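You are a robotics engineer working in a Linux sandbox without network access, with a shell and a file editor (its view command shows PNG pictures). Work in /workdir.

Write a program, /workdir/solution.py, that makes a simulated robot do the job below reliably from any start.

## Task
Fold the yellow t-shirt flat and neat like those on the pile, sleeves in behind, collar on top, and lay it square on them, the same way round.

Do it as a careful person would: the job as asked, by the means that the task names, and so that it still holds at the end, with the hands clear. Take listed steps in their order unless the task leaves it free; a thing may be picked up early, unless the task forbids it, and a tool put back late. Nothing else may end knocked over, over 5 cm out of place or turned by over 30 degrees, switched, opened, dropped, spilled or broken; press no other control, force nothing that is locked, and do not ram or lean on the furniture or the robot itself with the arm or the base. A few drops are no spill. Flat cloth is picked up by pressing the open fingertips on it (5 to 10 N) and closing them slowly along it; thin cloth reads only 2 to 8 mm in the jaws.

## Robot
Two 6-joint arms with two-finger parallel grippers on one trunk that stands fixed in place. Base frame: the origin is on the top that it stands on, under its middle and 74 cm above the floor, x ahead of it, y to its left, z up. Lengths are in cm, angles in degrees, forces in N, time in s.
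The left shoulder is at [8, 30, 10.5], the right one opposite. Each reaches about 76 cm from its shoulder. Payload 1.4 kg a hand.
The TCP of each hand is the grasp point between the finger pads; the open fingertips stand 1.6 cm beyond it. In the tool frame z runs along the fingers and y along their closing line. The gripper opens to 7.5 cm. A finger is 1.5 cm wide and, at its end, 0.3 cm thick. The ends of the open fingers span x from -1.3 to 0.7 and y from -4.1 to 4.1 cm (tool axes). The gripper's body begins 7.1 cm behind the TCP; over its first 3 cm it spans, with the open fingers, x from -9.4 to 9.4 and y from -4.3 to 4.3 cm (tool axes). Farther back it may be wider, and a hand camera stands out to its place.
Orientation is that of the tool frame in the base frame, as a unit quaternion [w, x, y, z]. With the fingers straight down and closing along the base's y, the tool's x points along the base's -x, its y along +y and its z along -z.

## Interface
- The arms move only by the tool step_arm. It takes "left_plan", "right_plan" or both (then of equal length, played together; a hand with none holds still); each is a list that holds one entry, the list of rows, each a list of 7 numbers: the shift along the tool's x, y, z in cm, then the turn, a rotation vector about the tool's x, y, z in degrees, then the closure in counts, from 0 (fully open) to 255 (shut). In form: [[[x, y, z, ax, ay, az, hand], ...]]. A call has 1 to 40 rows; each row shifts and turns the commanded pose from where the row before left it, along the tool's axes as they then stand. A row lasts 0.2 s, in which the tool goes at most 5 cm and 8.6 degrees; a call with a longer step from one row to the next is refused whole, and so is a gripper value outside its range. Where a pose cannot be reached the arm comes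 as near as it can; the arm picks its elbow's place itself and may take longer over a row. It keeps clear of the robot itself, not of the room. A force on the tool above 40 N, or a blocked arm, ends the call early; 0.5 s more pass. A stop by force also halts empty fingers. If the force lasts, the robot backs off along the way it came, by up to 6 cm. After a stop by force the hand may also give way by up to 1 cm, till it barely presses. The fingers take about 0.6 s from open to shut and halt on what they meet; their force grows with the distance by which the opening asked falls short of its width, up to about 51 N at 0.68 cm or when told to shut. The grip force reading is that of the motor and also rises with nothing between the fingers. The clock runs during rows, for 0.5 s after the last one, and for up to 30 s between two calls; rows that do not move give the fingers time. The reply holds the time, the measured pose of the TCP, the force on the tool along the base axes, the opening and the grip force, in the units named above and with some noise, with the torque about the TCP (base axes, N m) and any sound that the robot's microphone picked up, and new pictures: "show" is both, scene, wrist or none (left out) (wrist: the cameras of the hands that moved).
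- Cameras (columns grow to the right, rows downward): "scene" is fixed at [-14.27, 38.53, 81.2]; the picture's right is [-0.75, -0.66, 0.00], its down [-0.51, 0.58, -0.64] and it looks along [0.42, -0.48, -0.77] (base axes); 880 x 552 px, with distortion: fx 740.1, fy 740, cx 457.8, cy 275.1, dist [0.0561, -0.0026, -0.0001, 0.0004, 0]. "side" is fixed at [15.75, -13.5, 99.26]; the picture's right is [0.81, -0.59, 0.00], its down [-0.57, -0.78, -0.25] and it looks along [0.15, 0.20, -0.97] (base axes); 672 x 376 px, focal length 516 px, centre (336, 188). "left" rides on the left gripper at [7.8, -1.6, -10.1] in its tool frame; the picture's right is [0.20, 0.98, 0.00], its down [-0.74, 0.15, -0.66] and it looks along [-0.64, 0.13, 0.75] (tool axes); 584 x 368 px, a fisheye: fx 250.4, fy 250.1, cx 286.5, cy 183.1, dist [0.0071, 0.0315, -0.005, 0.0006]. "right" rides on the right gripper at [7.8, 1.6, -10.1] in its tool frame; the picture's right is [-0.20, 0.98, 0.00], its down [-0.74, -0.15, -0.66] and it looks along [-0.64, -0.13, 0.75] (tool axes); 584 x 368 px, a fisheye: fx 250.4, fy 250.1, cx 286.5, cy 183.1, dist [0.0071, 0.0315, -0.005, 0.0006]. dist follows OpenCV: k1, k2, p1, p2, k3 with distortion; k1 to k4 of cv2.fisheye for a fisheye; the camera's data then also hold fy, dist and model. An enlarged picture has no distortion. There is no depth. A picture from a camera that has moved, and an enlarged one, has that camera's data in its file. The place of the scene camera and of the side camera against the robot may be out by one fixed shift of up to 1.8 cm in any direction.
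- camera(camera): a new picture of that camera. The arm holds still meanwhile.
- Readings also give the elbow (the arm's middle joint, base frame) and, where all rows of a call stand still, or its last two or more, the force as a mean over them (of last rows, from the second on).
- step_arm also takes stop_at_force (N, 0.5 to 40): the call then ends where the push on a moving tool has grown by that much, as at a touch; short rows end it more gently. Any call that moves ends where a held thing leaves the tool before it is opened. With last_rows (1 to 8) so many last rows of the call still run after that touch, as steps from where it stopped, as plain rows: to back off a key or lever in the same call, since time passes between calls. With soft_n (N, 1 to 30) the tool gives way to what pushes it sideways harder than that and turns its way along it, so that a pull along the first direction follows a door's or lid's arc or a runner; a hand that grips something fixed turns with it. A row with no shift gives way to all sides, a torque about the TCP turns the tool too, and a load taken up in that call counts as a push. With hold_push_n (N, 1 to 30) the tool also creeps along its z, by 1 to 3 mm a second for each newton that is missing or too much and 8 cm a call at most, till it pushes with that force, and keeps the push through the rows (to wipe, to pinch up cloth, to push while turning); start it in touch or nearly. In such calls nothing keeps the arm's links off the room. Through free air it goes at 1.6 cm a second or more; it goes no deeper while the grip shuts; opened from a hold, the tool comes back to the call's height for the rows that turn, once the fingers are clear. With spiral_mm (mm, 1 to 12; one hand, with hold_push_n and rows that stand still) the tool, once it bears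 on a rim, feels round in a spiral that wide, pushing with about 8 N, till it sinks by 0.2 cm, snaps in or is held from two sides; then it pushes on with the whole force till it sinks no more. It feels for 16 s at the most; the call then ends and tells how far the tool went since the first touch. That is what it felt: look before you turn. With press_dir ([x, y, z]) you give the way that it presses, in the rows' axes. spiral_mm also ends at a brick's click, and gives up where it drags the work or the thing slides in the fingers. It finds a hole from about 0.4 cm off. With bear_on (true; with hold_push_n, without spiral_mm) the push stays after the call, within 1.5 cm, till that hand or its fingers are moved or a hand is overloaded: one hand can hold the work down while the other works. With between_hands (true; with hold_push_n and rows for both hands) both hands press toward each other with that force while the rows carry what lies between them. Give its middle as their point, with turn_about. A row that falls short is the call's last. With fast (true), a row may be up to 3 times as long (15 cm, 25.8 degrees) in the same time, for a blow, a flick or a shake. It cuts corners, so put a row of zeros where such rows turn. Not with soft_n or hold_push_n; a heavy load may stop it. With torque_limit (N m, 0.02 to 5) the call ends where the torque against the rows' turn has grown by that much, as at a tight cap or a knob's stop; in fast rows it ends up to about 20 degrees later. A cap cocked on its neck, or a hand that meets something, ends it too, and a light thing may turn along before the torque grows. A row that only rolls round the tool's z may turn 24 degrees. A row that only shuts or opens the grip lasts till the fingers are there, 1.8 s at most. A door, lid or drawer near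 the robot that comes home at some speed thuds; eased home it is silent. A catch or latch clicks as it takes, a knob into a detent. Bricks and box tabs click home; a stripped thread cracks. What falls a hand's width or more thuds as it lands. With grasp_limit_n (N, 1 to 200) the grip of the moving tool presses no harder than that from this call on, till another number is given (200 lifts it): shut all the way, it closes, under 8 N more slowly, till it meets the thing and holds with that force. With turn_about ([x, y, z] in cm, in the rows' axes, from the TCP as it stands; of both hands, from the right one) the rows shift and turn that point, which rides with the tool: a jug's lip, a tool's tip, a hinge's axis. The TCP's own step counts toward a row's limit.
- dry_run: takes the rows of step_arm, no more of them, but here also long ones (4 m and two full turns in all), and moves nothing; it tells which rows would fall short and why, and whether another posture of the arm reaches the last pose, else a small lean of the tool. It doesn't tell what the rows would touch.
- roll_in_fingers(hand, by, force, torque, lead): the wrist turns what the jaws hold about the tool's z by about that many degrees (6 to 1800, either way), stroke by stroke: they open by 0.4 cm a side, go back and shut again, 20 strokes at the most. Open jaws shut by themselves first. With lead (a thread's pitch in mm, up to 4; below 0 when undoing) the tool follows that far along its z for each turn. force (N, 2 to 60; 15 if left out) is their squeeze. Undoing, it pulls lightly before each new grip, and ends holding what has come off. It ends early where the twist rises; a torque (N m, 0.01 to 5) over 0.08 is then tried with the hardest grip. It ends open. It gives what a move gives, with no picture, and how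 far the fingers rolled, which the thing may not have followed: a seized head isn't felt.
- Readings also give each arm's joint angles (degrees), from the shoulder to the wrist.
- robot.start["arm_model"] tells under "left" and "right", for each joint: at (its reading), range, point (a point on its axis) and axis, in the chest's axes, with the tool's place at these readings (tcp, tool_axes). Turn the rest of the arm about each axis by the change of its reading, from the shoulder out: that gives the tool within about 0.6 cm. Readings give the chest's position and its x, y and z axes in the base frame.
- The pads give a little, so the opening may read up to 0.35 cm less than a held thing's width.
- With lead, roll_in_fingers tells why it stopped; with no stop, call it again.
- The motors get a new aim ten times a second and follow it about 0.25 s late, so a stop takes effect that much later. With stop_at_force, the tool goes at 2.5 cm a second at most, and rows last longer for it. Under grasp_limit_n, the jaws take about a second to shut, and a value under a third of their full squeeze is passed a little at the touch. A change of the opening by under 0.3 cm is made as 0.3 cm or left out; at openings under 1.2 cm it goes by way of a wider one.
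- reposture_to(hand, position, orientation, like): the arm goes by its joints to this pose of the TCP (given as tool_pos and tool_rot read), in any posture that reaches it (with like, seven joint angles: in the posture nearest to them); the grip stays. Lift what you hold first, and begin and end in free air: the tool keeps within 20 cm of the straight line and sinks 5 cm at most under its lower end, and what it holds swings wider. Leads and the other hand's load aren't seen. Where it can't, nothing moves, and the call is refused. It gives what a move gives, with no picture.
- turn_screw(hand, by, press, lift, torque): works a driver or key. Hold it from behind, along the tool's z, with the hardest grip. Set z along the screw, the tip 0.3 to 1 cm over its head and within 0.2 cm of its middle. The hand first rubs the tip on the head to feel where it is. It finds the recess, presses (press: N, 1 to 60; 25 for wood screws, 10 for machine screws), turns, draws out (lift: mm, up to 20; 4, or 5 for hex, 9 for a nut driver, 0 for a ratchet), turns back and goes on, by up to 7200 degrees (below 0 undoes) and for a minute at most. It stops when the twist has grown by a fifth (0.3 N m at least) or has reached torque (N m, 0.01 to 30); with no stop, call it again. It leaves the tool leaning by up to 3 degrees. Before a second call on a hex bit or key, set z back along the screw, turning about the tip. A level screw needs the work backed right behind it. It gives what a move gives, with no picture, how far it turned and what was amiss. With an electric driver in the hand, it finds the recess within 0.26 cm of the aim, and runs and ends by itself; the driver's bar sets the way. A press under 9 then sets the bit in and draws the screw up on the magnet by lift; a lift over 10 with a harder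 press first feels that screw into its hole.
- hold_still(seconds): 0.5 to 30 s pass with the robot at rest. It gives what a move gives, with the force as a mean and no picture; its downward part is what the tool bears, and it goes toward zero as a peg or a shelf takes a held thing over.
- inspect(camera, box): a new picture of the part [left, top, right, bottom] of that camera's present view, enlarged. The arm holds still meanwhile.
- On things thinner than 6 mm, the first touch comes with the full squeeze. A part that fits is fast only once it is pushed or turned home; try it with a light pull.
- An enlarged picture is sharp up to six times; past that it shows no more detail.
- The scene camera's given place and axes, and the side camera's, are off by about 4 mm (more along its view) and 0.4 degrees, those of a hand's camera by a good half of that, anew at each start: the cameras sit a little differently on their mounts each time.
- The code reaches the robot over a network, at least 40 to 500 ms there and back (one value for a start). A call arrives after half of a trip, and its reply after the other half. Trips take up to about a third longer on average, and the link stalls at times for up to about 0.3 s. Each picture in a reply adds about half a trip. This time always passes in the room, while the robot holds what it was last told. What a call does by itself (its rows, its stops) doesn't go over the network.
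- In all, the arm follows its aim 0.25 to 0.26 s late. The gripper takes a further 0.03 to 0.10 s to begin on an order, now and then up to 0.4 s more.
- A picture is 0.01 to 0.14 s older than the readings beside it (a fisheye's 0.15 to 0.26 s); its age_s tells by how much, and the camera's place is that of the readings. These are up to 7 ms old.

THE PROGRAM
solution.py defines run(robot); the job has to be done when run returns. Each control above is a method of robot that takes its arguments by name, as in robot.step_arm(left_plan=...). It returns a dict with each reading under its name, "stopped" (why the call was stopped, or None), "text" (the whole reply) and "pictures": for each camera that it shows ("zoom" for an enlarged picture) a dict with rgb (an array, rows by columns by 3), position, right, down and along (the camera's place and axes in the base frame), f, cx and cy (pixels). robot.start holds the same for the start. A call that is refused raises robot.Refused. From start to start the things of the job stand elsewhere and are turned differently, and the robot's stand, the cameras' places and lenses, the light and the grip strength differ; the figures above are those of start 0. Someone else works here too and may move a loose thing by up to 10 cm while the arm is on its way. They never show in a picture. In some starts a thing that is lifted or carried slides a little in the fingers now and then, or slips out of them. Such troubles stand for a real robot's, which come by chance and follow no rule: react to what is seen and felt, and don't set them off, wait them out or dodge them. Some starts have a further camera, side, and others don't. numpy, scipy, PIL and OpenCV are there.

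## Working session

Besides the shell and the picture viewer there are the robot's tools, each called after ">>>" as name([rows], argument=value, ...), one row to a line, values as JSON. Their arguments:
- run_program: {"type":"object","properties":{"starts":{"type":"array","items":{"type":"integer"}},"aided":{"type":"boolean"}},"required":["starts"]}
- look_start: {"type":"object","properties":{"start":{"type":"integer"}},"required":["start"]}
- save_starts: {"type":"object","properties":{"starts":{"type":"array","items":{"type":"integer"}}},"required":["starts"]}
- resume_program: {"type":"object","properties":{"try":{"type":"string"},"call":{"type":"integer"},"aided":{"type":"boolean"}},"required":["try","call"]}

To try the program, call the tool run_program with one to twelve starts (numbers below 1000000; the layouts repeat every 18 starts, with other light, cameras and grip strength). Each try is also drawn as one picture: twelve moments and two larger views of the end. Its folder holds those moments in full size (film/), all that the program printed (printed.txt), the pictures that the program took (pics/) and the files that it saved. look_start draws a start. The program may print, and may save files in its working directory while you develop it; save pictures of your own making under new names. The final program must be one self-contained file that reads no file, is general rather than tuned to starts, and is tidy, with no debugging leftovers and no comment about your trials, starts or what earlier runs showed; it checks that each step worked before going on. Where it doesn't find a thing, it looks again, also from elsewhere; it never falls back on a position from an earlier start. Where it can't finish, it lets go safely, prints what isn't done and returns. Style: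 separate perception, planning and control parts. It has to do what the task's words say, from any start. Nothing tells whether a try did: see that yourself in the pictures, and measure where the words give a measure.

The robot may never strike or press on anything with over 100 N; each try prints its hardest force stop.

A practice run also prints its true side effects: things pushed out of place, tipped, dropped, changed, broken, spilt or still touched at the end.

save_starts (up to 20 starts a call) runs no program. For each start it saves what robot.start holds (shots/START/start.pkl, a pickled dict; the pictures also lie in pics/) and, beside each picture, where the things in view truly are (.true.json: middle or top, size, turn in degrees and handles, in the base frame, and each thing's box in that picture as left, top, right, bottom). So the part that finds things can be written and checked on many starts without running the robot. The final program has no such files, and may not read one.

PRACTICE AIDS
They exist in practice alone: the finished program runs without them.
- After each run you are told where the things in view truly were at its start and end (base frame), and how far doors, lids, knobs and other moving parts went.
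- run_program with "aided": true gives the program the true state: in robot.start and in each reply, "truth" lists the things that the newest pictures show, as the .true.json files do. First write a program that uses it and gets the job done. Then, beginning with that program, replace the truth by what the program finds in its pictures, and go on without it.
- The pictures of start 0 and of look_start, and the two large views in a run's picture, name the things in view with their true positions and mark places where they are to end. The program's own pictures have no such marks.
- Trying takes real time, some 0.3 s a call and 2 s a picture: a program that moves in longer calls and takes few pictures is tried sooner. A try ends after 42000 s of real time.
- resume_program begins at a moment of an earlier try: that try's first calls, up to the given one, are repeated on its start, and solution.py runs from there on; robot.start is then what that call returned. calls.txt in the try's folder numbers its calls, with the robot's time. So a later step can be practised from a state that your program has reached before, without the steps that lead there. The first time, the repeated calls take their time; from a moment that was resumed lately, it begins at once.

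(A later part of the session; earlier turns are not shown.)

```bash
cd /workdir && cat src/c_plan.py
```

```text
# ======================================================================================
# Planning
# ======================================================================================

ARM_SPACE_X = (-19.0, 54.5)


@dataclass(frozen=True)
class Aim:
    """A hand's goal: fingertip place, turn about the vertical, lean of the fingers toward x and y, and opening."""
    pos: np.ndarray
    yaw: float = 0.0
    lean: tuple = (0.0, 0.0)
    gap: float = 0.0

    @staticmethod
    def of(vector):
        return Aim(vector[:3], vector[3], tuple(vector[4:6]), vector[6])

    def vector(self):
        return np.r_[self.pos, self.yaw, self.lean, self.gap]

    def to(self, pos=None, **changes):
        return replace(self, pos=np.array(self.pos if pos is None else pos, float), **changes)

    def raised(self, by, **changes):
        return self.to(self.pos + by * UP, **changes)

    def carried(self, pivot, place, turn):
        """The shut hand, moved along with a point of the table plane to a new place and turned about it."""
        return Aim(place + at_height(turned(self.pos[:2] - pivot, turn), 0.0), self.yaw + turn, tuple(turned(self.lean, turn)))


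@dataclass(frozen=True)
class Leg:
    """A stretch of motion to these aims; with swing it goes round the arms' feet instead of straight."""
    aims: dict
    speed: float = 45.0
    seconds: float = 0.2
    swing: bool = False


@dataclass(frozen=True)
class Grasp:
    """A pinch on the cloth: its middle, the direction of the closing line, and the opening to begin with."""
    point: np.ndarray
    closing: float
    gap: float


def leaning(lean):
    lean = np.radians(lean)
    axis = np.stack([lean[..., 1], -lean[..., 0], 0 * lean[..., 0]], -1)
    return Rotation.from_rotvec(axis.reshape(-1, 3)).as_matrix().reshape(axis.shape + (3,))


def orient(chain, aims, tilts=np.arange(0.0, 150.0, 1.5)):
    """Tool orientations for aim vectors, tilted outward as far as the arm's reach demands; the tilt is inf if none will do."""
    wish = leaning(aims[:, 4:6]) @ Rotation.from_rotvec(aims[:, 3:4] * UP, degrees=True).as_matrix() @ FINGERS_DOWN
    rots = leaning(unit(aims[:, :2] - chain.foot)[:, None] * tilts[:, None]) @ wish[:, None]
    slack = chain.slack(aims[:, None, :3], rots)
    best, rows = np.argmax(np.minimum(slack, 4.0), axis=1), np.arange(len(aims))
    return rots[rows, best], np.where(slack[rows, best] > 1, tilts[best], np.inf)


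def between(chain, start, end, shares, swing):
    """Aim vectors at these shares of the way, which runs straight or, with swing, round the arm's foot."""
    aims = start + shares[:, None] * (end - start)
    if swing:
        ends = np.array([start[:2], end[:2]])
        radius = np.interp(shares, (0, 1), length(ends - chain.foot))
        aims[:, :2] = chain.foot + radius[:, None] * heading(np.interp(shares, (0, 1), chain.bearing(ends)))
    return aims


def off_the_foot(chain, place, radius):
    """The place, moved forward if need be to lie this far from the arm's foot."""
    least = chain.foot[0] + np.sqrt(max(radius ** 2 - (place[1] - chain.foot[1]) ** 2, 0))
    return np.array([max(place[0], least), place[1], place[2]])


class Site:
    """The table top, the part of it where the fingers can work, and the lane between its side edge and the pile."""

    def __init__(self, edges, pile=None):
        self.front, right, left = edges
        x, y = GRID[..., 0], GRID[..., 1]
        self.table = (x < self.front) & (y > right) & (y < left)
        self.taken = pile.outside(GRID) < 3.0 if pile else np.zeros_like(self.table)
        stand = (length(GRID[..., None, :] - POSTS[:, :2]) < POSTS[:, 3] + 6.5).any(-1)
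        self.free = grown(self.table & ~stand & ~self.taken, -0.75)
        others = y[self.taken & (x > PLATE_X[1])]
        self.lane = np.max(np.r_[others[others < 0] + 3, right, -32]), np.min(np.r_[others[others > 0] - 3, left, 32])
        self.far = min(self.front, 48.0)
        self.centre = np.array([self.far - 16, self.middle(46)])

    def middle(self, span):
        """The y nearest to straight ahead at which something this wide fits into the lane."""
        low, high = self.lane[0] + span / 2, self.lane[1] - span / 2
        return np.clip(0, low, high) if low < high else (low + high) / 2


class Postures:
    """Picks turns and leans of the hands that the arms can take without meeting the stand or each other."""

    def __init__(self, chains, site):
        self.chains, self.site = chains, site

    def _judge(self, hand, aims, tilts):
        """The cost of each aim vector (inf where it cannot be taken) and the arm's balls there."""
        chain = self.chains[hand]
        rots, tilt = orient(chain, aims, tilts)
        balls = chain.balls(aims[:, :3], rots)
        inside = (balls[..., 0] - chain.radii > ARM_SPACE_X[0]) & (balls[..., 0] + chain.radii < ARM_SPACE_X[1])
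        ground = 0.5 + (PILE_HEIGHT + 0.5) * on_grid(self.site.taken, np.nan_to_num(balls))
        inside[:, FINGER_BALLS:] &= (balls[..., 2] - chain.radii > ground)[:, FINGER_BALLS:]
        room, roll = chain.clearance(balls), abs(aims[:, 3] - chain.bearing(aims))
        cost = 0.3 * tilt + 6 * np.maximum(4 - room, 0) + 0.5 * np.maximum(roll - 95, 0)
        return np.where((room > 1.5) & (roll < 150) & inside.all(-1), cost, np.inf), balls

    def _gap(self, left, right):
        radii = self.chains["left"].radii
        return (length(left[..., :, None, :] - right[..., None, :, :]) - radii - radii[:, None]).min((-2, -1))

    def strain(self, hand, aims, exact=False):
        """The cost of the worst among these aims; with exact, no tilt for the sake of reach is allowed."""
        return self._judge(hand, np.array([aim.vector() for aim in aims]), np.arange(0.0, 1 if exact else 45, 3))[0].max()

    def splayed(self, aims):
        """The cost and the aims of two hands, leant toward each other just so far that their bodies keep clear."""
        extra = np.stack(np.meshgrid(*[np.arange(-12, 43, 6)] * 2), -1).reshape(-1, 2)
        line = unit(aims["left"].pos - aims["right"].pos)[:2]
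        cost, rows, balls = 0.2 * abs(extra).sum(1), {}, []
        for hand, lean in zip(HANDS, extra.T):
            rows[hand] = np.tile(aims[hand].vector(), (len(extra), 1))
            rows[hand][:, 4:6] -= SIDE[hand] * lean[:, None] * line
            strain, shape = self._judge(hand, rows[hand], np.arange(0.0, 50, 3))
            cost = cost + strain
            balls.append(shape)
        cost = np.where(self._gap(*balls) > 2.5, cost, np.inf)
        best = np.argmin(np.minimum(cost, 1e3 + abs(extra).sum(1)))
        return cost[best], {hand: Aim.of(rows[hand][best]) for hand in HANDS}

    def _ways(self, hand, start, end):
        """The best few ways by one stop between two aim vectors: their costs, stops, and the arm's balls along them."""
        chain, shares, stops, detours = self.chains[hand], np.arange(1, 7) / 6, [], []
        for travelled, rolled, wider in itertools.product((0.5, 0.15, 0.85), (0.5, 0.0, 1.0), (0, 5, -5, 10, -10)):
            stop = between(chain, start, end, np.array([travelled]), True)[0]
            stop[:2] += wider * unit(stop[:2] - chain.foot)
            stop[2] = max(stop[2], min(max(start[2], end[2]), 13.0))
            stop[3:6] = start[3:6] + rolled * (end - start)[3:6]
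            stops.append(stop)
            detours.append(abs(wider) + 10 * abs(travelled - 0.5) + 10 * abs(rolled - 0.5))
        aims = np.array([[between(chain, start, stop, shares, True), between(chain, stop, end, shares, True)] for stop in stops])
        strain, balls = self._judge(hand, aims.reshape(-1, len(start)), np.arange(0.0, 120, 6))
        cost = np.minimum(strain, 150).reshape(len(stops), -1).sum(1) / 3 + detours
        order = np.argsort(cost)[:14]
        return cost[order], np.array(stops)[order], balls.reshape(len(stops), -1, *balls.shape[1:])[order]

    def route(self, starts, ends):
        """Two legs through free air from the aims of both hands to the new aims of one or both."""
        costs, stops, balls = zip(*(self._ways(hand, starts[hand].vector(), ends.get(hand, starts[hand]).vector()) for hand in HANDS))
        crowding = np.nan_to_num(np.maximum(2.5 - self._gap(balls[0][:, None], balls[1]), 0)).sum(-1)
        picks = np.unravel_index(np.argmin(costs[0][:, None] + costs[1] + 20 * crowding), crowding.shape)
        middle = {hand: Aim.of(rows[i]) for hand, rows, i in zip(HANDS, stops, picks) if hand in ends}
        return [Leg(middle, 60, swing=True), Leg(ends, 60, swing=True)]

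    def _shortlist(self, hand, aims, cost, tilts):
        strain, balls = self._judge(hand, aims, tilts)
        cost = cost + strain
        order = np.argsort(cost)[:min(150, np.isfinite(cost).sum())]
        return aims[order], cost[order], balls[order]

    def _cheapest(self, options):
        """The total cost and the aims of the best options that keep clear of each other; (inf, None) if there are none."""
        if any(len(cost) == 0 for _, cost, _ in options.values()):
            return np.inf, None
        picks = dict.fromkeys(options, 0)
        if len(options) == 2:
            (_, left_cost, left), (_, right_cost, right) = (options[hand] for hand in HANDS)
            best = np.inf
            for i in range(len(left)):
                if left_cost[i] + right_cost[0] >= best:
                    break
                clear = np.flatnonzero(self._gap(left[i], right) > 2.2)
                if len(clear) and left_cost[i] + right_cost[clear[0]] < best:
                    best, picks = left_cost[i] + right_cost[clear[0]], {"left": i, "right": clear[0]}
            if best == np.inf:
                return np.inf, None
        return (sum(options[hand][1][i] for hand, i in picks.items()),
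                {hand: Aim.of(options[hand][0][i]) for hand, i in picks.items()})

    def for_pinch(self, grasps, turn=0.0, twist_cost=1.0):
        """Aims with both fingertips level on the table, leaving the wrists room to turn the cloth afterwards."""
        options = {}
        for hand, grasp in grasps.items():
            twist, lean = (a.ravel() for a in np.meshgrid(np.arange(-180, 180, 10), np.arange(-45, 61, 7.5)))
            bearing = self.chains[hand].bearing(grasp.point)
            yaw = bearing + wrapped(grasp.closing - 90 + twist - bearing)
            aims = np.tile(Aim(at_height(grasp.point, 0.0), gap=grasp.gap).vector(), (len(yaw), 1))
            aims[:, 3], aims[:, 4:6] = yaw, heading(yaw) * lean[:, None]
            tips = [grasp.point + side * (grasp.gap / 2 + 0.3) * heading(yaw + 90) for side in (1, -1)]
            cost = twist_cost * abs(wrapped(twist, 180)) + 0.5 * abs(lean) + sum(60 * ~on_grid(self.site.table, tip) for tip in tips)
            cost = np.where(on_grid(self.site.taken, tips).any(0), np.inf, cost)
            cost = cost + 0.1 * abs(yaw + turn + 20 * SIDE[hand])
            options[hand] = self._shortlist(hand, aims, cost, np.zeros(1))
        return self._cheapest(options)

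    def share(self, grasps):
        """Gives one or two grasps to the hands that take them best. Returns their aims, or None."""
        results = []
        for hands in (HANDS, HANDS[::-1]):
            given = dict(zip(hands, grasps))
            turn = wrapped(90 - angle_of(given["left"].point - given["right"].point)) if len(given) == 2 else 0.0
            cost, aims = self.for_pinch(given, turn) if abs(turn) < 115 else (np.inf, None)
            results.append((cost + 0.5 * abs(turn) - 0.3 * sum(SIDE[h] * g.point[1] for h, g in given.items()), aims))
        return min(results, key=lambda result: result[0])[1]

    def near(self, wishes):
        """The free aims nearest to these; a place too near the stand is moved forward."""
        for forward in range(0, 12, 2):
            options = {}
            for hand, wish in wishes.items():
                change = np.stack(np.meshgrid(np.arange(-135, 136, 15), [-30, -15, 0, 15, 30], [-30, -15, 0, 15, 30]), -1).reshape(-1, 3)
                aims = np.tile(wish.vector(), (len(change), 1))
                aims[:, :3] = off_the_foot(self.chains[hand], wish.pos, 14.0) + [forward, 0, 0]
                aims[:, 3:6] += change
                cost = abs(change[:, 0]) + 1.2 * length(change[:, 1:])
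                options[hand] = self._shortlist(hand, aims, cost, np.arange(0.0, 150.0, 6.0))
            aims = self._cheapest(options)[1]
            if aims:
                return aims
        return wishes


def edge_grasp(point, inward, depth):
    """A pinch across the rim, with the inner finger this far on the cloth."""
    gap = min(depth + 2.0, FULL_GAP)
    return Grasp(point + (depth - gap / 2) * inward, angle_of(inward), gap)


def usable_corners(outline, site):
    index, angle, inward = outline.corners()
    index = index[on_grid(site.free, outline.rim[index] + 1.5 * inward[index])]
    return outline.rim[index], inward[index], angle[index]


def corner_grasps(outline, site, released, depth, rng):
    """Choices of one or two pinches on an unrecognised shirt, best first, given where the hands last let go of it.

    What hung lowest lies farthest from there, and is a true corner of the shirt."""
    points, inward, angle = usable_corners(outline, site)
    merit = rng.normal(0, 0.5, len(points)) - 0.04 * angle
    picks = []
    if len(points) and len(released) == 2:
        height = abs((points - released[0]) @ turned(unit(released[0] - released[1]), 90))
        apex = np.argmax(height + merit)
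        ends = [np.argmax(merit - length(points - place)) for place in released]
        ends.sort(key=lambda i: rng.normal(0, 2) - length(points[i] - points[apex]))
        picks = [[apex, end] for end in ends if height[apex] > 9 and length(points[apex] - points[end]) > 22]
        merit += height
    elif len(points) and len(released) == 1:
        far = np.argmax(length(points - released[0]) + merit)
        near = np.argmax(length(points - points[far]) + merit)
        picks = [[far, near]] if length(points[far] - points[near]) > 38 else []
        merit += length(points - released[0])
    else:
        merit += 0.3 * np.minimum(points[:, 0], 24)
        depth += 1.0
    choices = [[edge_grasp(points[i], inward[i], depth) for i in pick] for pick in picks + list(np.argsort(-merit)[:, None])]
    cells = GRID[grown(outline.mask, -1.5) & site.free]
    if len(cells):
        choices.append([Grasp(cells[np.argmin(length(cells - site.centre))], 90.0, FULL_GAP)])
    return choices


def fold_line(side):
    """The shoulder end and the hem end of a side fold, in the pattern."""
    return np.array([[2.7, side * FOLDED_WIDTH / 2], [PATTERN.LENGTH, side * FOLDED_WIDTH / 2]])


def open_fold_line(outline, match, site):
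    """Both ends of a side fold's line on the table, if the shirt lies open around them; else None."""
    best, line = 0.0, None
    for side in (1, -1):
        landmarks = np.array([PATTERN.NECK, PATTERN.HEM]) * [1, side]
        shifts = [local_shift(outline, match, length(PATTERN.points - mark) < 8, 1.6) for mark in landmarks]
        ends = match.place(fold_line(side) + shifts)
        gaps, nearest = cKDTree(outline.rim).query(ends)
        ends = outline.rim[nearest]
        fits = [match.fit[length(PATTERN.points - mark) < 8].mean() for mark in landmarks]
        merit = min(fits) + match.fit[side * PATTERN.points[:, 1] > FOLDED_WIDTH / 2].mean()
        if min(fits) > 0.45 and gaps.max() < 1.0 and merit > 1.2 and ends[:, 0].mean() > best and on_grid(site.free, ends).all():
            best, line = ends[:, 0].mean(), ends
    return line


def line_grasps(ends):
    """Pinches that gather the cloth into a ridge along the line between two rim points."""
    along = unit(ends[1] - ends[0])
    return [Grasp(end + way * 1.6 * along, angle_of(along) + 90, 4.2) for end, way in zip(ends, (1, -1))]


def side_grasps(outline, match, site, depth):
    """Choices of pinches at the top and the bottom of one side of a recognised shirt, best first."""
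    places, inward = match.place(PATTERN.points), -turned(PATTERN.normals, match.angle)
    seam = PATTERN.points[:, 0] < PATTERN.LENGTH - 0.1
    lying = (ndimage.uniform_filter1d(match.fit, 3, mode="wrap") > 0.55) & seam & (abs(PATTERN.points[:, 1]) > PATTERN.NECK[1])
    points, inward, local = places[lying], inward[lying], PATTERN.points[lying]
    doubt = np.zeros(len(points))
    tips, tip_inward, _ = usable_corners(outline, site)
    if len(tips):
        gap, nearest = PATTERN.tree.query(match.local(tips))
        points, inward = np.r_[points, tips], np.r_[inward, tip_inward]
        local, doubt = np.r_[local, PATTERN.points[nearest]], np.r_[doubt, np.where(gap < 5, gap, np.inf)]
    doubt += np.where(on_grid(site.free, points + inward), 0.4 * np.maximum(24 - points[:, 0], 0), np.inf)
    choices = []
    for side in (1, -1) if len(points) else ():
        wanted = np.array([fold_line(side)[0], [PATTERN.LENGTH - 1.5, side * PATTERN.HEM[1]]])
        cost = length(local - wanted[:, None]) + doubt
        top, bottom = cost.argmin(1)
        if cost[0, top] < 23 and cost[1, bottom] < 14:
            choices.append((cost[0, top] + cost[1, bottom], [edge_grasp(points[i], inward[i], depth) for i in (top, bottom)]))
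    return [grasps for _, grasps in sorted(choices, key=lambda choice: choice[0])]


def scoop(packet, yaw, slant, inside, gap, z):
    """The aim whose lower fingertip lies this far inside the middle of the packet's folded end."""
    inward = -heading(packet.angle)
    lower = at_height(packet.place([packet.length - inside, 0]), z)
    across = np.r_[inward * np.cos(np.radians(slant)), np.sin(np.radians(slant))]
    return Aim(lower + across * gap / 2, yaw, tuple(slant * inward), gap)


@dataclass
class Transfer:
    """How one hand takes the folded shirt by its folded end, and lays it down elsewhere."""
    hand: str
    cost: float
    taking: list
    lifting: list
    laying: list


def transfers(postures, hand, packet, z, goal, goal_z):
    """The ways in which a hand can take the packet at height z by its far end and lay it on the goal."""
    slant, gap, before, hold = [(10, 6.0, -2.2, 3.0), (28, 5.5, 1.0, 2.8), (42, 4.8, 2.0, 3.2)][start_number() % 3]  # dev
    hang = packet.length - hold
    bearings = [postures.chains[hand].bearing(slab.place([slab.length, 0])) for slab in (packet, goal)]
    for quarter in (90, -90):
        first, last = (b + wrapped(slab.angle + quarter - b) for slab, b in zip((packet, goal), bearings))
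        taking = [scoop(packet, first, slant, min(before, -1.5), gap, z), scoop(packet, first, slant, before, gap, z),
                  scoop(packet, first, slant, hold, 0.0, z)]
        lifting = [scoop(packet, first, slant / 2, hold + 2, 0.0, z + 8), scoop(packet, first, 0, hold + 8, 0.0, PILE_HEIGHT + hang + 4)]
        cost = postures.strain(hand, taking, exact=True) + postures.strain(hand, lifting)
        for end_slant, run_up in ((25, 3), (12, 3), (25, 0), (12, 0), (0, 0)) if cost < np.inf else ():
            course = [(hang + run_up, hang + 3, 0), (hang + run_up - 1, hang - 1, 0), (0.55 * hang + 1, 0.62 * hang, 0),
                      (4, 5, 0.6), (0, 1.0, 1)]
            laying = [scoop(goal, last, share * end_slant, hold + back, 0.0, goal_z + up) for back, up, share in course]
            yield Transfer(hand, cost + postures.strain(hand, laying) - end_slant - 5 * run_up, taking, lifting, laying)


def plan_transfer(postures, packet, z, target, target_z):
    """The best transfer of the packet from height z onto the target rectangle, by its folded end if possible; or None."""
    goal = replace(packet, origin=target.place([(target.length - packet.length) / 2, 0]), angle=target.angle)
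    plans = [replace(plan, cost=plan.cost + abs(turn)) for turn in (0, 90, -90) for hand in HANDS
             for plan in transfers(postures, hand, packet.seen_along(turn), z, goal.seen_along(turn), target_z)]
    return min((plan for plan in plans if plan.cost < np.inf), key=lambda plan: plan.cost, default=None)


def plan_halving(postures, site, strip, pile):
    """Pinches on both ends of the strip's middle line, and the hands' course that lays it down doubled, or None."""
    crease = strip.length / 2 + 0.9
    middle = strip.place([crease, 0])
    grasps = line_grasps(strip.place([[crease, strip.width / 2], [crease, -strip.width / 2]]))
    raised = strip.place([crease - 5, 0])
    pinches = [postures.for_pinch(dict(zip(hands, grasps)), twist_cost=2.0) for hands in (HANDS, HANDS[::-1])]
    best, plan = np.inf, None
    for turn in range(-60, 61, 15):
        ahead = heading(strip.angle + turn)
        end = np.array([site.centre[0] + 8 * ahead[0], middle[1] + 12 * ahead[1]])
        onward = plan_transfer(postures, Slab(end - (crease - 1) * ahead, strip.angle + turn, crease), 0.0, pile, PILE_HEIGHT)
        course = [(strip.place([crease - 2, 0]), 9, 0), (raised, 17, 0.15), (raised, 23.5, 0.5), (end - 25 * ahead, 22.5, 1),
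                  (end - 17 * ahead, 17, 1), (end - 7 * ahead, 8, 1), (end, 1.5, 1)]
        for cost, aims in pinches:
            if aims:
                costs, path = zip(*(postures.splayed({hand: aim.carried(middle, at_height(place, z), share * turn)
                                                      for hand, aim in aims.items()}) for place, z, share in course))
                cost += 0.3 * sum(costs) + 0.1 * abs(turn) + (onward.cost if onward else 500)
                if cost < best:
                    best, plan = cost, (aims, path)
    return plan
```

```bash
cd /workdir && cat src/d_control.py src/dev.py
```

```text
# ======================================================================================
# Control
# ======================================================================================

ROW_SECONDS = 0.2


class Interrupted(Exception):
    """A motion ended early or a grip failed; the step has to be planned anew."""


class FellShort(Interrupted):
    """An arm could not follow its rows all the way."""


class Arms:
    """Turns legs into rows for step_arm and keeps track of what was commanded."""

    def __init__(self, robot):
        self.robot, self.reading = robot, robot.start
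        chest = np.array(robot.start["chest position"])
        self.chains = {hand: Chain(hand, robot.start["arm_model"][hand], chest) for hand in HANDS}
        self.sent, self.aim = {}, {}
        for hand in HANDS:
            self._adopt(hand, self.width(hand) if self.width(hand) > 2.5 else 0.0)

    def rot(self, hand):
        return matrix_of(self.reading[hand + "_tool_rot"])

    def tip(self, hand):
        return self.reading[hand + "_tool_pos"] + self.rot(hand) @ TIP_IN_TOOL

    def width(self, hand):
        return self.reading[hand + "_width"]

    def holds(self, hand):
        return self.aim[hand].gap == 0 and 0.08 < self.width(hand) < 3.5

    def balls(self):
        return np.concatenate([np.c_[chain.balls(self.tip(hand), self.rot(hand)), chain.radii]
                               for hand, chain in self.chains.items()])

    def _adopt(self, hand, gap):
        """Takes the measured pose as the commanded one, as the robot does after a stop."""
        rot = self.rot(hand)
        lean = unit(rot[:2, 2]) * np.degrees(np.arccos(np.clip(-rot[2, 2], -1, 1)))
        bearing = self.chains[hand].bearing(self.tip(hand))
        yaw = bearing + wrapped(angle_of((leaning(lean).T @ rot @ FINGERS_DOWN)[:2, 0]) - bearing)
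        self.sent[hand] = np.array(self.reading[hand + "_tool_pos"]), rot
        self.aim[hand] = Aim(self.tip(hand), yaw, tuple(lean), gap)

    def _between(self, hand, leg, shares):
        return between(self.chains[hand], self.aim[hand].vector(), leg.aims.get(hand, self.aim[hand]).vector(), shares, leg.swing)

    def _row(self, hand, aim, rot):
        pos, before = self.sent[hand]
        spin = Rotation.from_matrix(before.T @ rot).as_rotvec(degrees=True)
        spin *= min(1.0, 25.0 / max(length(spin), 1e-9))
        rot = before @ Rotation.from_rotvec(spin, degrees=True).as_matrix()
        self.sent[hand] = aim[:3] - rot @ TIP_IN_TOOL, rot
        shift = before.T @ (self.sent[hand][0] - pos)
        return [round(float(v), 4) for v in (*shift, *spin)] + [int(np.clip(round(255 * (1 - aim[6] / FULL_GAP)), 0, 255))]

    def _rows(self, leg, hands):
        probe = np.linspace(0, 1, 17)
        rows_needed = np.full(len(probe) - 1, leg.seconds / ROW_SECONDS / (len(probe) - 1))
        for hand in hands:
            aims = self._between(hand, leg, probe)
            rots = Rotation.from_matrix(orient(self.chains[hand], aims)[0])
            spin = np.degrees((rots[:-1].inv() * rots[1:]).magnitude()) / 20
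            travel = length(np.diff(aims[:, :3], axis=0)) / (leg.speed * ROW_SECONDS)
            rows_needed = np.maximum(rows_needed, np.maximum(spin, travel))
        total = np.r_[0, np.cumsum(rows_needed)]
        shares = np.interp(np.linspace(0, total[-1], int(np.ceil(total[-1] - 1e-6)) + 1)[1:], total, probe)
        rows = {}
        for hand in hands:
            aims = self._between(hand, leg, shares)
            rows[hand] = [self._row(hand, aim, rot) for aim, rot in zip(aims, orient(self.chains[hand], aims)[0])]
            self.aim[hand] = leg.aims.get(hand, self.aim[hand])
        return rows

    def move(self, *legs):
        hands = [hand for hand in HANDS if any(hand in leg.aims for leg in legs)]
        parts = [self._rows(leg, hands) for leg in legs]
        rows = {hand: [row for part in parts for row in part[hand]] for hand in hands}
        for first in range(0, len(rows[hands[0]]), 40):
            plans = {hand + "_plan": [rows[hand][first:first + 40]] for hand in hands}
            steps = np.array(list(plans.values()))
            fast = bool(length(steps[..., :3]).max() > 4.95 or length(steps[..., 3:6]).max() > 8.5)
            t0, s0 = time.time(), self.reading["time"]  # dev
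            self.reading = self.robot.step_arm(fast=fast, **plans)
            log(f"t={self.reading['time']} rows {steps.shape[2]} sim {self.reading['time']-s0:.1f} real {time.time()-t0:.0f}", self.reading["stopped"] or "", *[l for l in self.reading["text"].split("\n") if not l.startswith(("left_", "right_", "chest", "time")) and "joints allow" not in l])  # dev
            for h in hands: log("   ", h, "aim", self.aim[h].vector(), "err", self.tip(h) - self.aim[h].pos, "w", self.width(h), "F", self.reading[h + "_wrist_force"])  # dev
            log_truth(self.reading)  # dev
            if self.reading["stopped"] or "out of reach" in self.reading["text"]:
                for hand in hands:
                    self._adopt(hand, self.width(hand) if self.width(hand) > 2.5 else 0.0)
                raise Interrupted(self.reading["stopped"]) if self.reading["stopped"] else FellShort("a pose was out of reach")


class Eyes:
    """The fixed cameras, the steepest first."""

    def __init__(self, robot, arms):
        self.robot, self.arms = robot, arms
        views = {name: View(picture) for name, picture in robot.start["pictures"].items() if name not in HANDS}
        self.shifts = {name: camera_shift(views[name]) for name in sorted(views, key=lambda name: views[name].axes[2, 2])}
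        self.first = PlanView([View(robot.start["pictures"][name], shift) for name, shift in self.shifts.items()], arms.balls(), 0.0)

    def view(self, camera):
        reply = self.robot.camera(camera=camera)
        log_truth(reply); log_picture(camera, reply)  # dev
        return View(reply["pictures"][camera], self.shifts.get(camera, 0.0))

    def plan(self, z=0.4):
        return PlanView([self.view(camera) for camera in self.shifts], self.arms.balls(), z)


class Job:
    def __init__(self, robot):
        self.arms = Arms(robot)
        self.eyes = Eyes(robot, self.arms)
        self.rng = np.random.default_rng(0)
        self.released, self.misses = [], 0
        self.site = self.pile = None
        self.postures = Postures(self.arms.chains, Site(find_table(self.eyes.first)))

    def travel(self, aims, before=(), after=()):
        """Takes the hands through free air to the aims, with other legs before and after; tries again where they fall short."""
        for attempt in range(3):
            starts = dict(self.arms.aim)
            for leg in before:
                starts.update(leg.aims)
            try:
                return self.arms.move(*before, *self.postures.route(starts, aims), *after)
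            except FellShort:
                before = ()
        raise Interrupted("a hand does not get where it should")

    def rest(self, hands=HANDS, before=()):
        self.travel({hand: Aim(np.array([31.0, SIDE[hand] * 42.0, 14.0]), SIDE[hand] * -10.0, gap=4.5) for hand in hands}, before)

    def look_down(self, hand, place, z):
        bearing = self.arms.chains[hand].bearing(place)
        aims = self.postures.near({hand: Aim(at_height(place - 7 * heading(bearing), z + 34), bearing, gap=4.5)})
        self.travel(aims, after=[Leg(aims)])
        return self.eyes.view(hand)

    def survey(self):
        self.rest()
        plan = self.eyes.plan(0.0)
        self.pile = true_pile()  # dev
        self.site = Site(find_table(plan), self.pile)
        self.postures = Postures(self.arms.chains, self.site)
        log("site", self.site.front, self.site.lane, self.pile)  # dev
        pile_pictures(self)  # dev

    def check_grip(self, hands):
        if not all(self.arms.holds(hand) for hand in hands):
            raise Interrupted("a hand holds no cloth")

    def approach(self, aims, clear):
        """Brings the open hands just above the aims."""
        high = {hand: aim.raised(clear) for hand, aim in aims.items()}
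        self.travel(self.postures.splayed(high)[1] if len(high) == 2 else high,
                    after=[Leg({hand: aim.raised(2.5) for hand, aim in aims.items()}, 25)])

    def pressed(self, aims, **changes):
        """Aims so far under the surface that the soft arms press on it with a few newtons."""
        reach = {hand: length(aim.pos[:2] - self.arms.chains[hand].foot) for hand, aim in aims.items()}
        return {hand: aim.raised(-min(0.35 + (reach[hand] / 35) ** 2, 2.0), **changes) for hand, aim in aims.items()}

    def pinch(self, aims, clear=7.0, peek=False):
        """Presses the open fingertips on the cloth, closes them along it and lifts it a little."""
        self.approach(aims, clear)
        if peek: [self.eyes.view(c) for c in (*aims, "side")]  # dev
        shut = self.pressed(aims, gap=0.0)
        self.arms.move(Leg(self.pressed(aims), seconds=0.4), Leg(self.pressed(aims)), Leg(shut), Leg(shut),
                       Leg({hand: aim.raised(3.0, gap=0.0) for hand, aim in aims.items()}, seconds=0.4))
        if peek: [self.eyes.view(c) for c in aims]  # dev
        self.check_grip(aims)

    def let_go(self, hands, drift=(0.0, 0.0)):
        """Opens the hands, drifting off the cloth, and takes them out of view."""
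        drift = at_height(drift, 0.6)
        self.released = [self.arms.aim[hand].pos[:2] for hand in hands]

        def shifted(by):
            return {hand: self.arms.aim[hand].to(self.arms.aim[hand].pos + by, gap=3.5) for hand in hands}

        self.rest(hands, [Leg(shifted(drift), seconds=0.4), Leg(shifted(2 * drift + UP)), Leg(shifted(2 * drift + 6 * UP), 30)])

    def drag_out(self, aims):
        """Lets the shirt hang from one hand and lays it down at full length."""
        self.pinch(aims, 12.0)
        (hand,) = aims
        side, chain = SIDE[hand], self.arms.chains[hand]

        def at(y, z):
            place = np.array([self.site.centre[0] - 3, y, z])
            return {hand: Aim(place, chain.bearing(place))}

        start, end = np.clip([-side * 19, side * 23], self.site.lane[0] + 2, self.site.lane[1] - 2)
        self.arms.move(Leg(at(0.5 * aims[hand].pos[1], 35)), Leg(at(start, 57)), Leg(at(start, 50)), Leg(at(start, 57)),
                       Leg(at(end - side * 8, 18), 35), Leg(at(end, 3), 35))
        self.check_grip(aims)
        self.let_go(aims)

    def abreast(self, x, z):
        """Both hands at this x and z, holding the stretched line across the table."""
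        y = self.site.middle(self.span + 3)
        return self.postures.near({hand: Aim(np.array([x, y + SIDE[hand] * self.span / 2, z]), self.yaws[hand]) for hand in HANDS})

    def stretch(self, aims, x, z, taut):
        """Takes the shirt in both hands, lifts it and, unless it lay taut between them, moves them apart until it pulls."""
        self.pinch(aims, peek=taut)
        line = aims["left"].pos - aims["right"].pos
        self.yaws = {hand: aim.yaw + wrapped(90 - angle_of(line)) for hand, aim in aims.items()}
        legs = [Leg(self.postures.near({hand: aim.to(aim.pos + 12 * UP - SIDE[hand] * unit(line), gap=0.0) for hand, aim in aims.items()}))]
        self.span = length(line) - 2
        legs.append(Leg(self.abreast(x, z)))
        while True:
            self.span += 5
            self.arms.move(*legs, Leg(self.abreast(x, z)))
            self.check_grip(HANDS)
            reached, legs = self.arms.tip("left")[1] - self.arms.tip("right")[1], []
            if self.span - reached > 3 or self.span > 54:
                self.span = reached - 0.3 * (self.span - reached)
                break
            if taut:
                break

    def spread(self, aims, taut=False):
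        self.stretch(aims, 33.0, 41.0, taut)
        far = self.site.far
        shake = [Leg(self.abreast(33, 33)), Leg(self.abreast(33, 42))]
        self.arms.move(*shake, *shake, Leg(self.abreast(far + 1, 40), 35), Leg(self.abreast(far - 9, 20), 30),
                       Leg(self.abreast(far - 24, 5), 30), Leg(self.abreast(far - 29, 1.5), 25))
        self.check_grip(HANDS)
        self.let_go(HANDS)

    def fold_sides(self, aims):
        """Folds both sides under, by laying the hanging shirt down toward the robot and doubling back."""
        self.stretch(aims, 35.0, 41.0, True)
        at = self.abreast
        shake = [Leg(at(35, 34)), Leg(at(35, 41))]
        self.arms.move(*shake, *shake, Leg(at(42, 38), 25), Leg(at(24, 21), 22), Leg(at(20, 16), 15), Leg(at(20, 16)),
                       Leg(at(28, 12.5), 15), Leg(at(34.5, 5.5), 15), Leg(at(39.2, 1.5), 12))
        self.check_grip(HANDS)
        self.eyes.view("side")  # dev
        self.let_go(HANDS, (1.0, 0.0))

    def fold_in_half(self, strip):
        """Lifts the strip by its middle line and lays it down with the collar half on top. Returns the packet's direction."""
        plan = plan_halving(self.postures, self.site, strip, self.pile)
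        if plan is None:
            raise Interrupted("the strip's middle is out of reach")
        aims, path = plan
        self.pinch(aims, peek=True)
        self.arms.move(*(Leg(stop, 18) for stop in path[:4]))
        self.eyes.view("scene"); self.eyes.view("side")  # dev
        self.check_grip(HANDS)
        self.arms.move(*(Leg(stop, 16) for stop in path[4:]))
        self.check_grip(HANDS)
        ahead = unit((path[-1]["left"].pos - path[-2]["left"].pos)[:2])
        self.let_go(HANDS, 1.2 * ahead)
        return angle_of(ahead)

    def transfer(self, plan):
        hand = plan.hand
        outside, under, shut = ({hand: aim} for aim in plan.taking)
        self.approach(outside, 8.0)
        self.eyes.view(hand)  # dev
        self.arms.move(Leg({hand: outside[hand].raised(-0.6)}, seconds=0.4), Leg({hand: under[hand].raised(-0.6)}, 6),
                       Leg({hand: shut[hand].raised(-0.6)}, seconds=0.8), Leg(shut, seconds=0.4))
        self.eyes.view(hand)  # dev
        self.check_grip([hand])
        self.arms.move(*(Leg({hand: aim}, 18) for aim in plan.lifting))
        self.eyes.view("scene"); self.eyes.view("side"); self.eyes.view(hand)  # dev
        self.arms.move(*(replace(leg, speed=25, seconds=1.0) for leg in self.postures.route(self.arms.aim, {hand: plan.laying[0]})))
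        self.check_grip([hand])
        self.arms.move(*(Leg({hand: aim}, 14) for aim in plan.laying[1:]))
        self.eyes.view(hand)  # dev
        self.check_grip([hand])
        self.let_go([hand], 1.5 * unit((plan.laying[-1].pos - plan.laying[-2].pos)[:2]))

    def put_down(self):
        """After a mishap: lays whatever is held in the middle of the table and clears the hands."""
        for _ in range(3):
            try:
                held = [hand for hand in HANDS if self.arms.holds(hand) and self.arms.tip(hand)[2] > 7]
                idle = [hand for hand in HANDS if hand not in held]
                if idle:
                    self.let_go(idle)
                if held:
                    aims = {hand: Aim(at_height(self.site.centre + [-2, SIDE[hand] * 14], 4.0), SIDE[hand] * -20.0) for hand in held}
                    self.arms.move(Leg(aims, 30))
                    self.let_go(held)
                return bool(held)
            except Interrupted:
                continue

    def open_up(self, plan, outline):
        """One step toward a shirt that lies open; once it does, folds its sides and returns the strip's direction."""
        matches = match_pattern(outline)
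        match, depth = matches[0], min(3.0 + self.misses, 5.0)
        known = match.score > 28 and match.score > max([m.score for m in matches[1:]], default=0) + 2.5
        line = open_fold_line(outline, match, self.site) if known else None
        aims = line is not None and self.postures.share(line_grasps(line))
        note = f"{[round(float(m.score)) for m in matches[:3]]} A{area_of(outline.mask):.0f} P{area_of(outline.printed):.0f} t{self.arms.reading['time']:.0f}"  # dev
        if aims:
            keep(plan, outline, match, line_grasps(line), "fold " + note)  # dev
            across = (aims["left"].pos - aims["right"].pos)[:2]
            flap_ahead = (line[0] - match.place(PATTERN.MIDDLE)) @ turned(across, -90) > 0
            if flap_ahead and area_of(outline.printed & (length(match.local(GRID) - PATTERN.PRINT) < 9)) > 2.5:
                self.fold_sides(aims)
                return 90.0 * np.sign(across @ heading(match.angle))
            if self.arms.reading["time"] > CAP + 10: raise Enough  # dev
            return self.spread(aims, taut=True)
        choices = side_grasps(outline, match, self.site, depth) if known else []
        for grasps in choices + corner_grasps(outline, self.site, self.released, depth, self.rng):
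            aims = self.postures.share(grasps)
            if aims:
                keep(plan, outline, match, grasps, ("side " if any(grasps is c for c in choices) else "corner ") + note)  # dev
                if self.arms.reading["time"] > CAP: raise Enough  # dev
                return self.spread(aims) if len(aims) == 2 else self.drag_out(aims)

    def work(self):
        self.survey()
        stage, direction = "loose", None
        for step in range(20):
            plan = self.eyes.plan({"loose": 0.4, "strip": 1.0, "packet": 1.6}[stage])
            outline = find_shirt(plan, self.site.table)
            if outline is None:
                return
            released = self.released
            try:
                if stage == "loose":
                    direction = self.open_up(plan, outline)
                    stage = "loose" if direction is None else "strip"
                else:
                    slab = fit_slab(outline, direction)
                    keep(plan, outline, slab=slab, text=stage)  # dev
                    if slab.fill < 0.88 or slab.overhang > 3 or abs(slab.width - FOLDED_WIDTH) > 4:
                        stage = "loose"
                    elif stage == "strip":
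                        stage, direction = "packet", self.fold_in_half(slab)
                    else:
                        plan = plan_transfer(self.postures, slab, 0.0, self.pile, PILE_HEIGHT)
                        self.transfer(plan)
                        self.look_down(plan.hand, self.pile.place([FOLDED_LENGTH / 2, 0]), PILE_HEIGHT)
                        return
                self.misses = 0
            except Interrupted as trouble:
                log("TROUBLE", trouble)  # dev
                self.misses += 1
                if not self.put_down():
                    self.released = released


def run(robot):
    cv2.setNumThreads(1)
    log_truth(robot.start)  # dev
    try: Job(robot).work()  # dev
    except Enough: pass  # dev

import time, os
_log = None
def log(*a):
    global _log
    _log = _log or open("log.txt", "w")
    np.set_printoptions(precision=1, suppress=True, linewidth=200)
    print(*a, file=_log, flush=True)
TRUTH = {}
PILE = {}
CAP = 125
class Enough(Exception): pass
_p = [0]
def log_picture(camera, reply):
    _p[0] += 1
    log(f"      picture {_p[0]} {camera} t={reply.get('time')}")
def true_pile():
    a = PILE["yaw"] - 90
    return Slab(np.array(PILE["centre"][:2]) - FOLDED_LENGTH / 2 * heading(a), a)
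def pile_pictures(job):
    pile = job.pile; c = pile.place([FOLDED_LENGTH / 2, 0]); hand = "left" if c[1] > 0 else "right"; ch = job.arms.chains[hand]
    try:
        job.eyes.view(hand)
        job.look_down(hand, c, PILE_HEIGHT)
        b = ch.bearing(pile.place([FOLDED_LENGTH, 0])); yaw = b + wrapped(pile.angle + 90 - b)
        for up, inside, side in ((16, 9, -4), (3, 3, 0)):
            a = job.postures.near({hand: Aim(at_height(pile.place([FOLDED_LENGTH - inside, side]), PILE_HEIGHT + up), yaw, gap=7.5)})
            job.arms.move(Leg(a), Leg(a)); job.eyes.view(hand)
        job.rest(before=[Leg({hand: a[hand].raised(7)})])
    except Interrupted as e: log("PILE trouble", e); job.put_down()
def log_truth(r):
    for t in r.get("truth", []):
        if "teal" in t["name"] and (t["centre"], t["yaw"]) != (PILE.get("centre"), PILE.get("yaw")):
            PILE.update(t); log("      truth pile", t["centre"], t["yaw"])
    t = [t for t in r.get("truth", []) if t["name"].startswith("yellow")]
    if t and t[0].get("own_corners") != TRUTH.get("own_corners"):
        TRUTH.update(t[0])
        log("      truth", t[0].get("own_corners"), "neck", t[0].get("neck"), "open", t[0].get("lies_open"), "top", t[0].get("top_z"))
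def sketch(plan, outline=None, match=None, grasps=(), text="", box=(2, 54, -36, 36), k=2, truth=None, slab=None):
    i0, i1 = [int((v - GRID_ORIGIN[0]) / CELL) for v in box[:2]]; j0, j1 = [int((v - GRID_ORIGIN[1]) / CELL) for v in box[2:]]
    im = cv2.resize(plan.rgb[i0:i1 + 1, j0:j1 + 1][::-1, ::-1, ::-1].copy(), None, fx=k, fy=k, interpolation=cv2.INTER_CUBIC)
    px = lambda p: (int(round((box[3] - p[1]) / CELL * k + k / 2)), int(round((box[1] - p[0]) / CELL * k + k / 2)))
    if outline is not None:
        for p, s in zip(outline.rim[::2], outline.sure[::2]): cv2.circle(im, px(p), 0, (255, 255, 255) if s else (0, 0, 255), -1)
    if match is not None:
        for p, f in zip(match.place(PATTERN.points), match.fit): cv2.circle(im, px(p), 2 if f > .5 else 1, (0, 255, 0) if f > .5 else (255, 0, 255), -1)
    if slab is not None:
        cv2.polylines(im, [np.array([px(p) for p in slab.place(np.array([[0, -.5], [1, -.5], [1, .5], [0, .5]]) * [slab.length, slab.width])])], True, (255, 0, 255), 1)
        text += f" {slab.length:.1f}x{slab.width:.1f} tp{slab.taper:.1f} sk{slab.skew:.1f} ov{slab.overhang:.1f} f{slab.fill:.2f} c{slab.collar:.1f}"
        log("   slab", slab.origin, round(float(slab.angle), 1), text)
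    for g in grasps:
        d = heading(g.closing) * g.gap / 2
        cv2.line(im, px(g.point - d), px(g.point + d), (0, 0, 255), 2)
    truth = truth or TRUTH
    if truth.get("own_corners"):
        for n, p in zip("hhssn", truth["own_corners"] + [truth["neck"]]): cv2.putText(im, n, (px(p)[0] - 4, px(p)[1] + 4), 0, .5, (0, 0, 0), 1)
    cv2.putText(im, text, (4, im.shape[0] - 8), 0, .55, (0, 0, 0), 3); cv2.putText(im, text, (4, im.shape[0] - 8), 0, .55, (255, 255, 255), 1)
    return im
_n = [0]
def keep(plan, outline=None, match=None, grasps=(), text="", **k):
    _n[0] += 1
    cv2.imwrite(f"s{_n[0]:02d}.jpg", sketch(plan, outline, match, grasps, text, **k))
    np.savez_compressed(f"s{_n[0]:02d}.npz", rgb=plan.rgb, seen=plan.seen, truth=np.array(TRUTH["own_corners"] + [TRUTH["neck"]] if TRUTH.get("own_corners") else []))
    log(f"== s{_n[0]:02d}", text, [(g.point, round(float(g.closing)), g.gap) for g in grasps])
def start_number():
    try: return int(os.getcwd().split("start")[-1].split("_")[0])
    except ValueError: return 0
```

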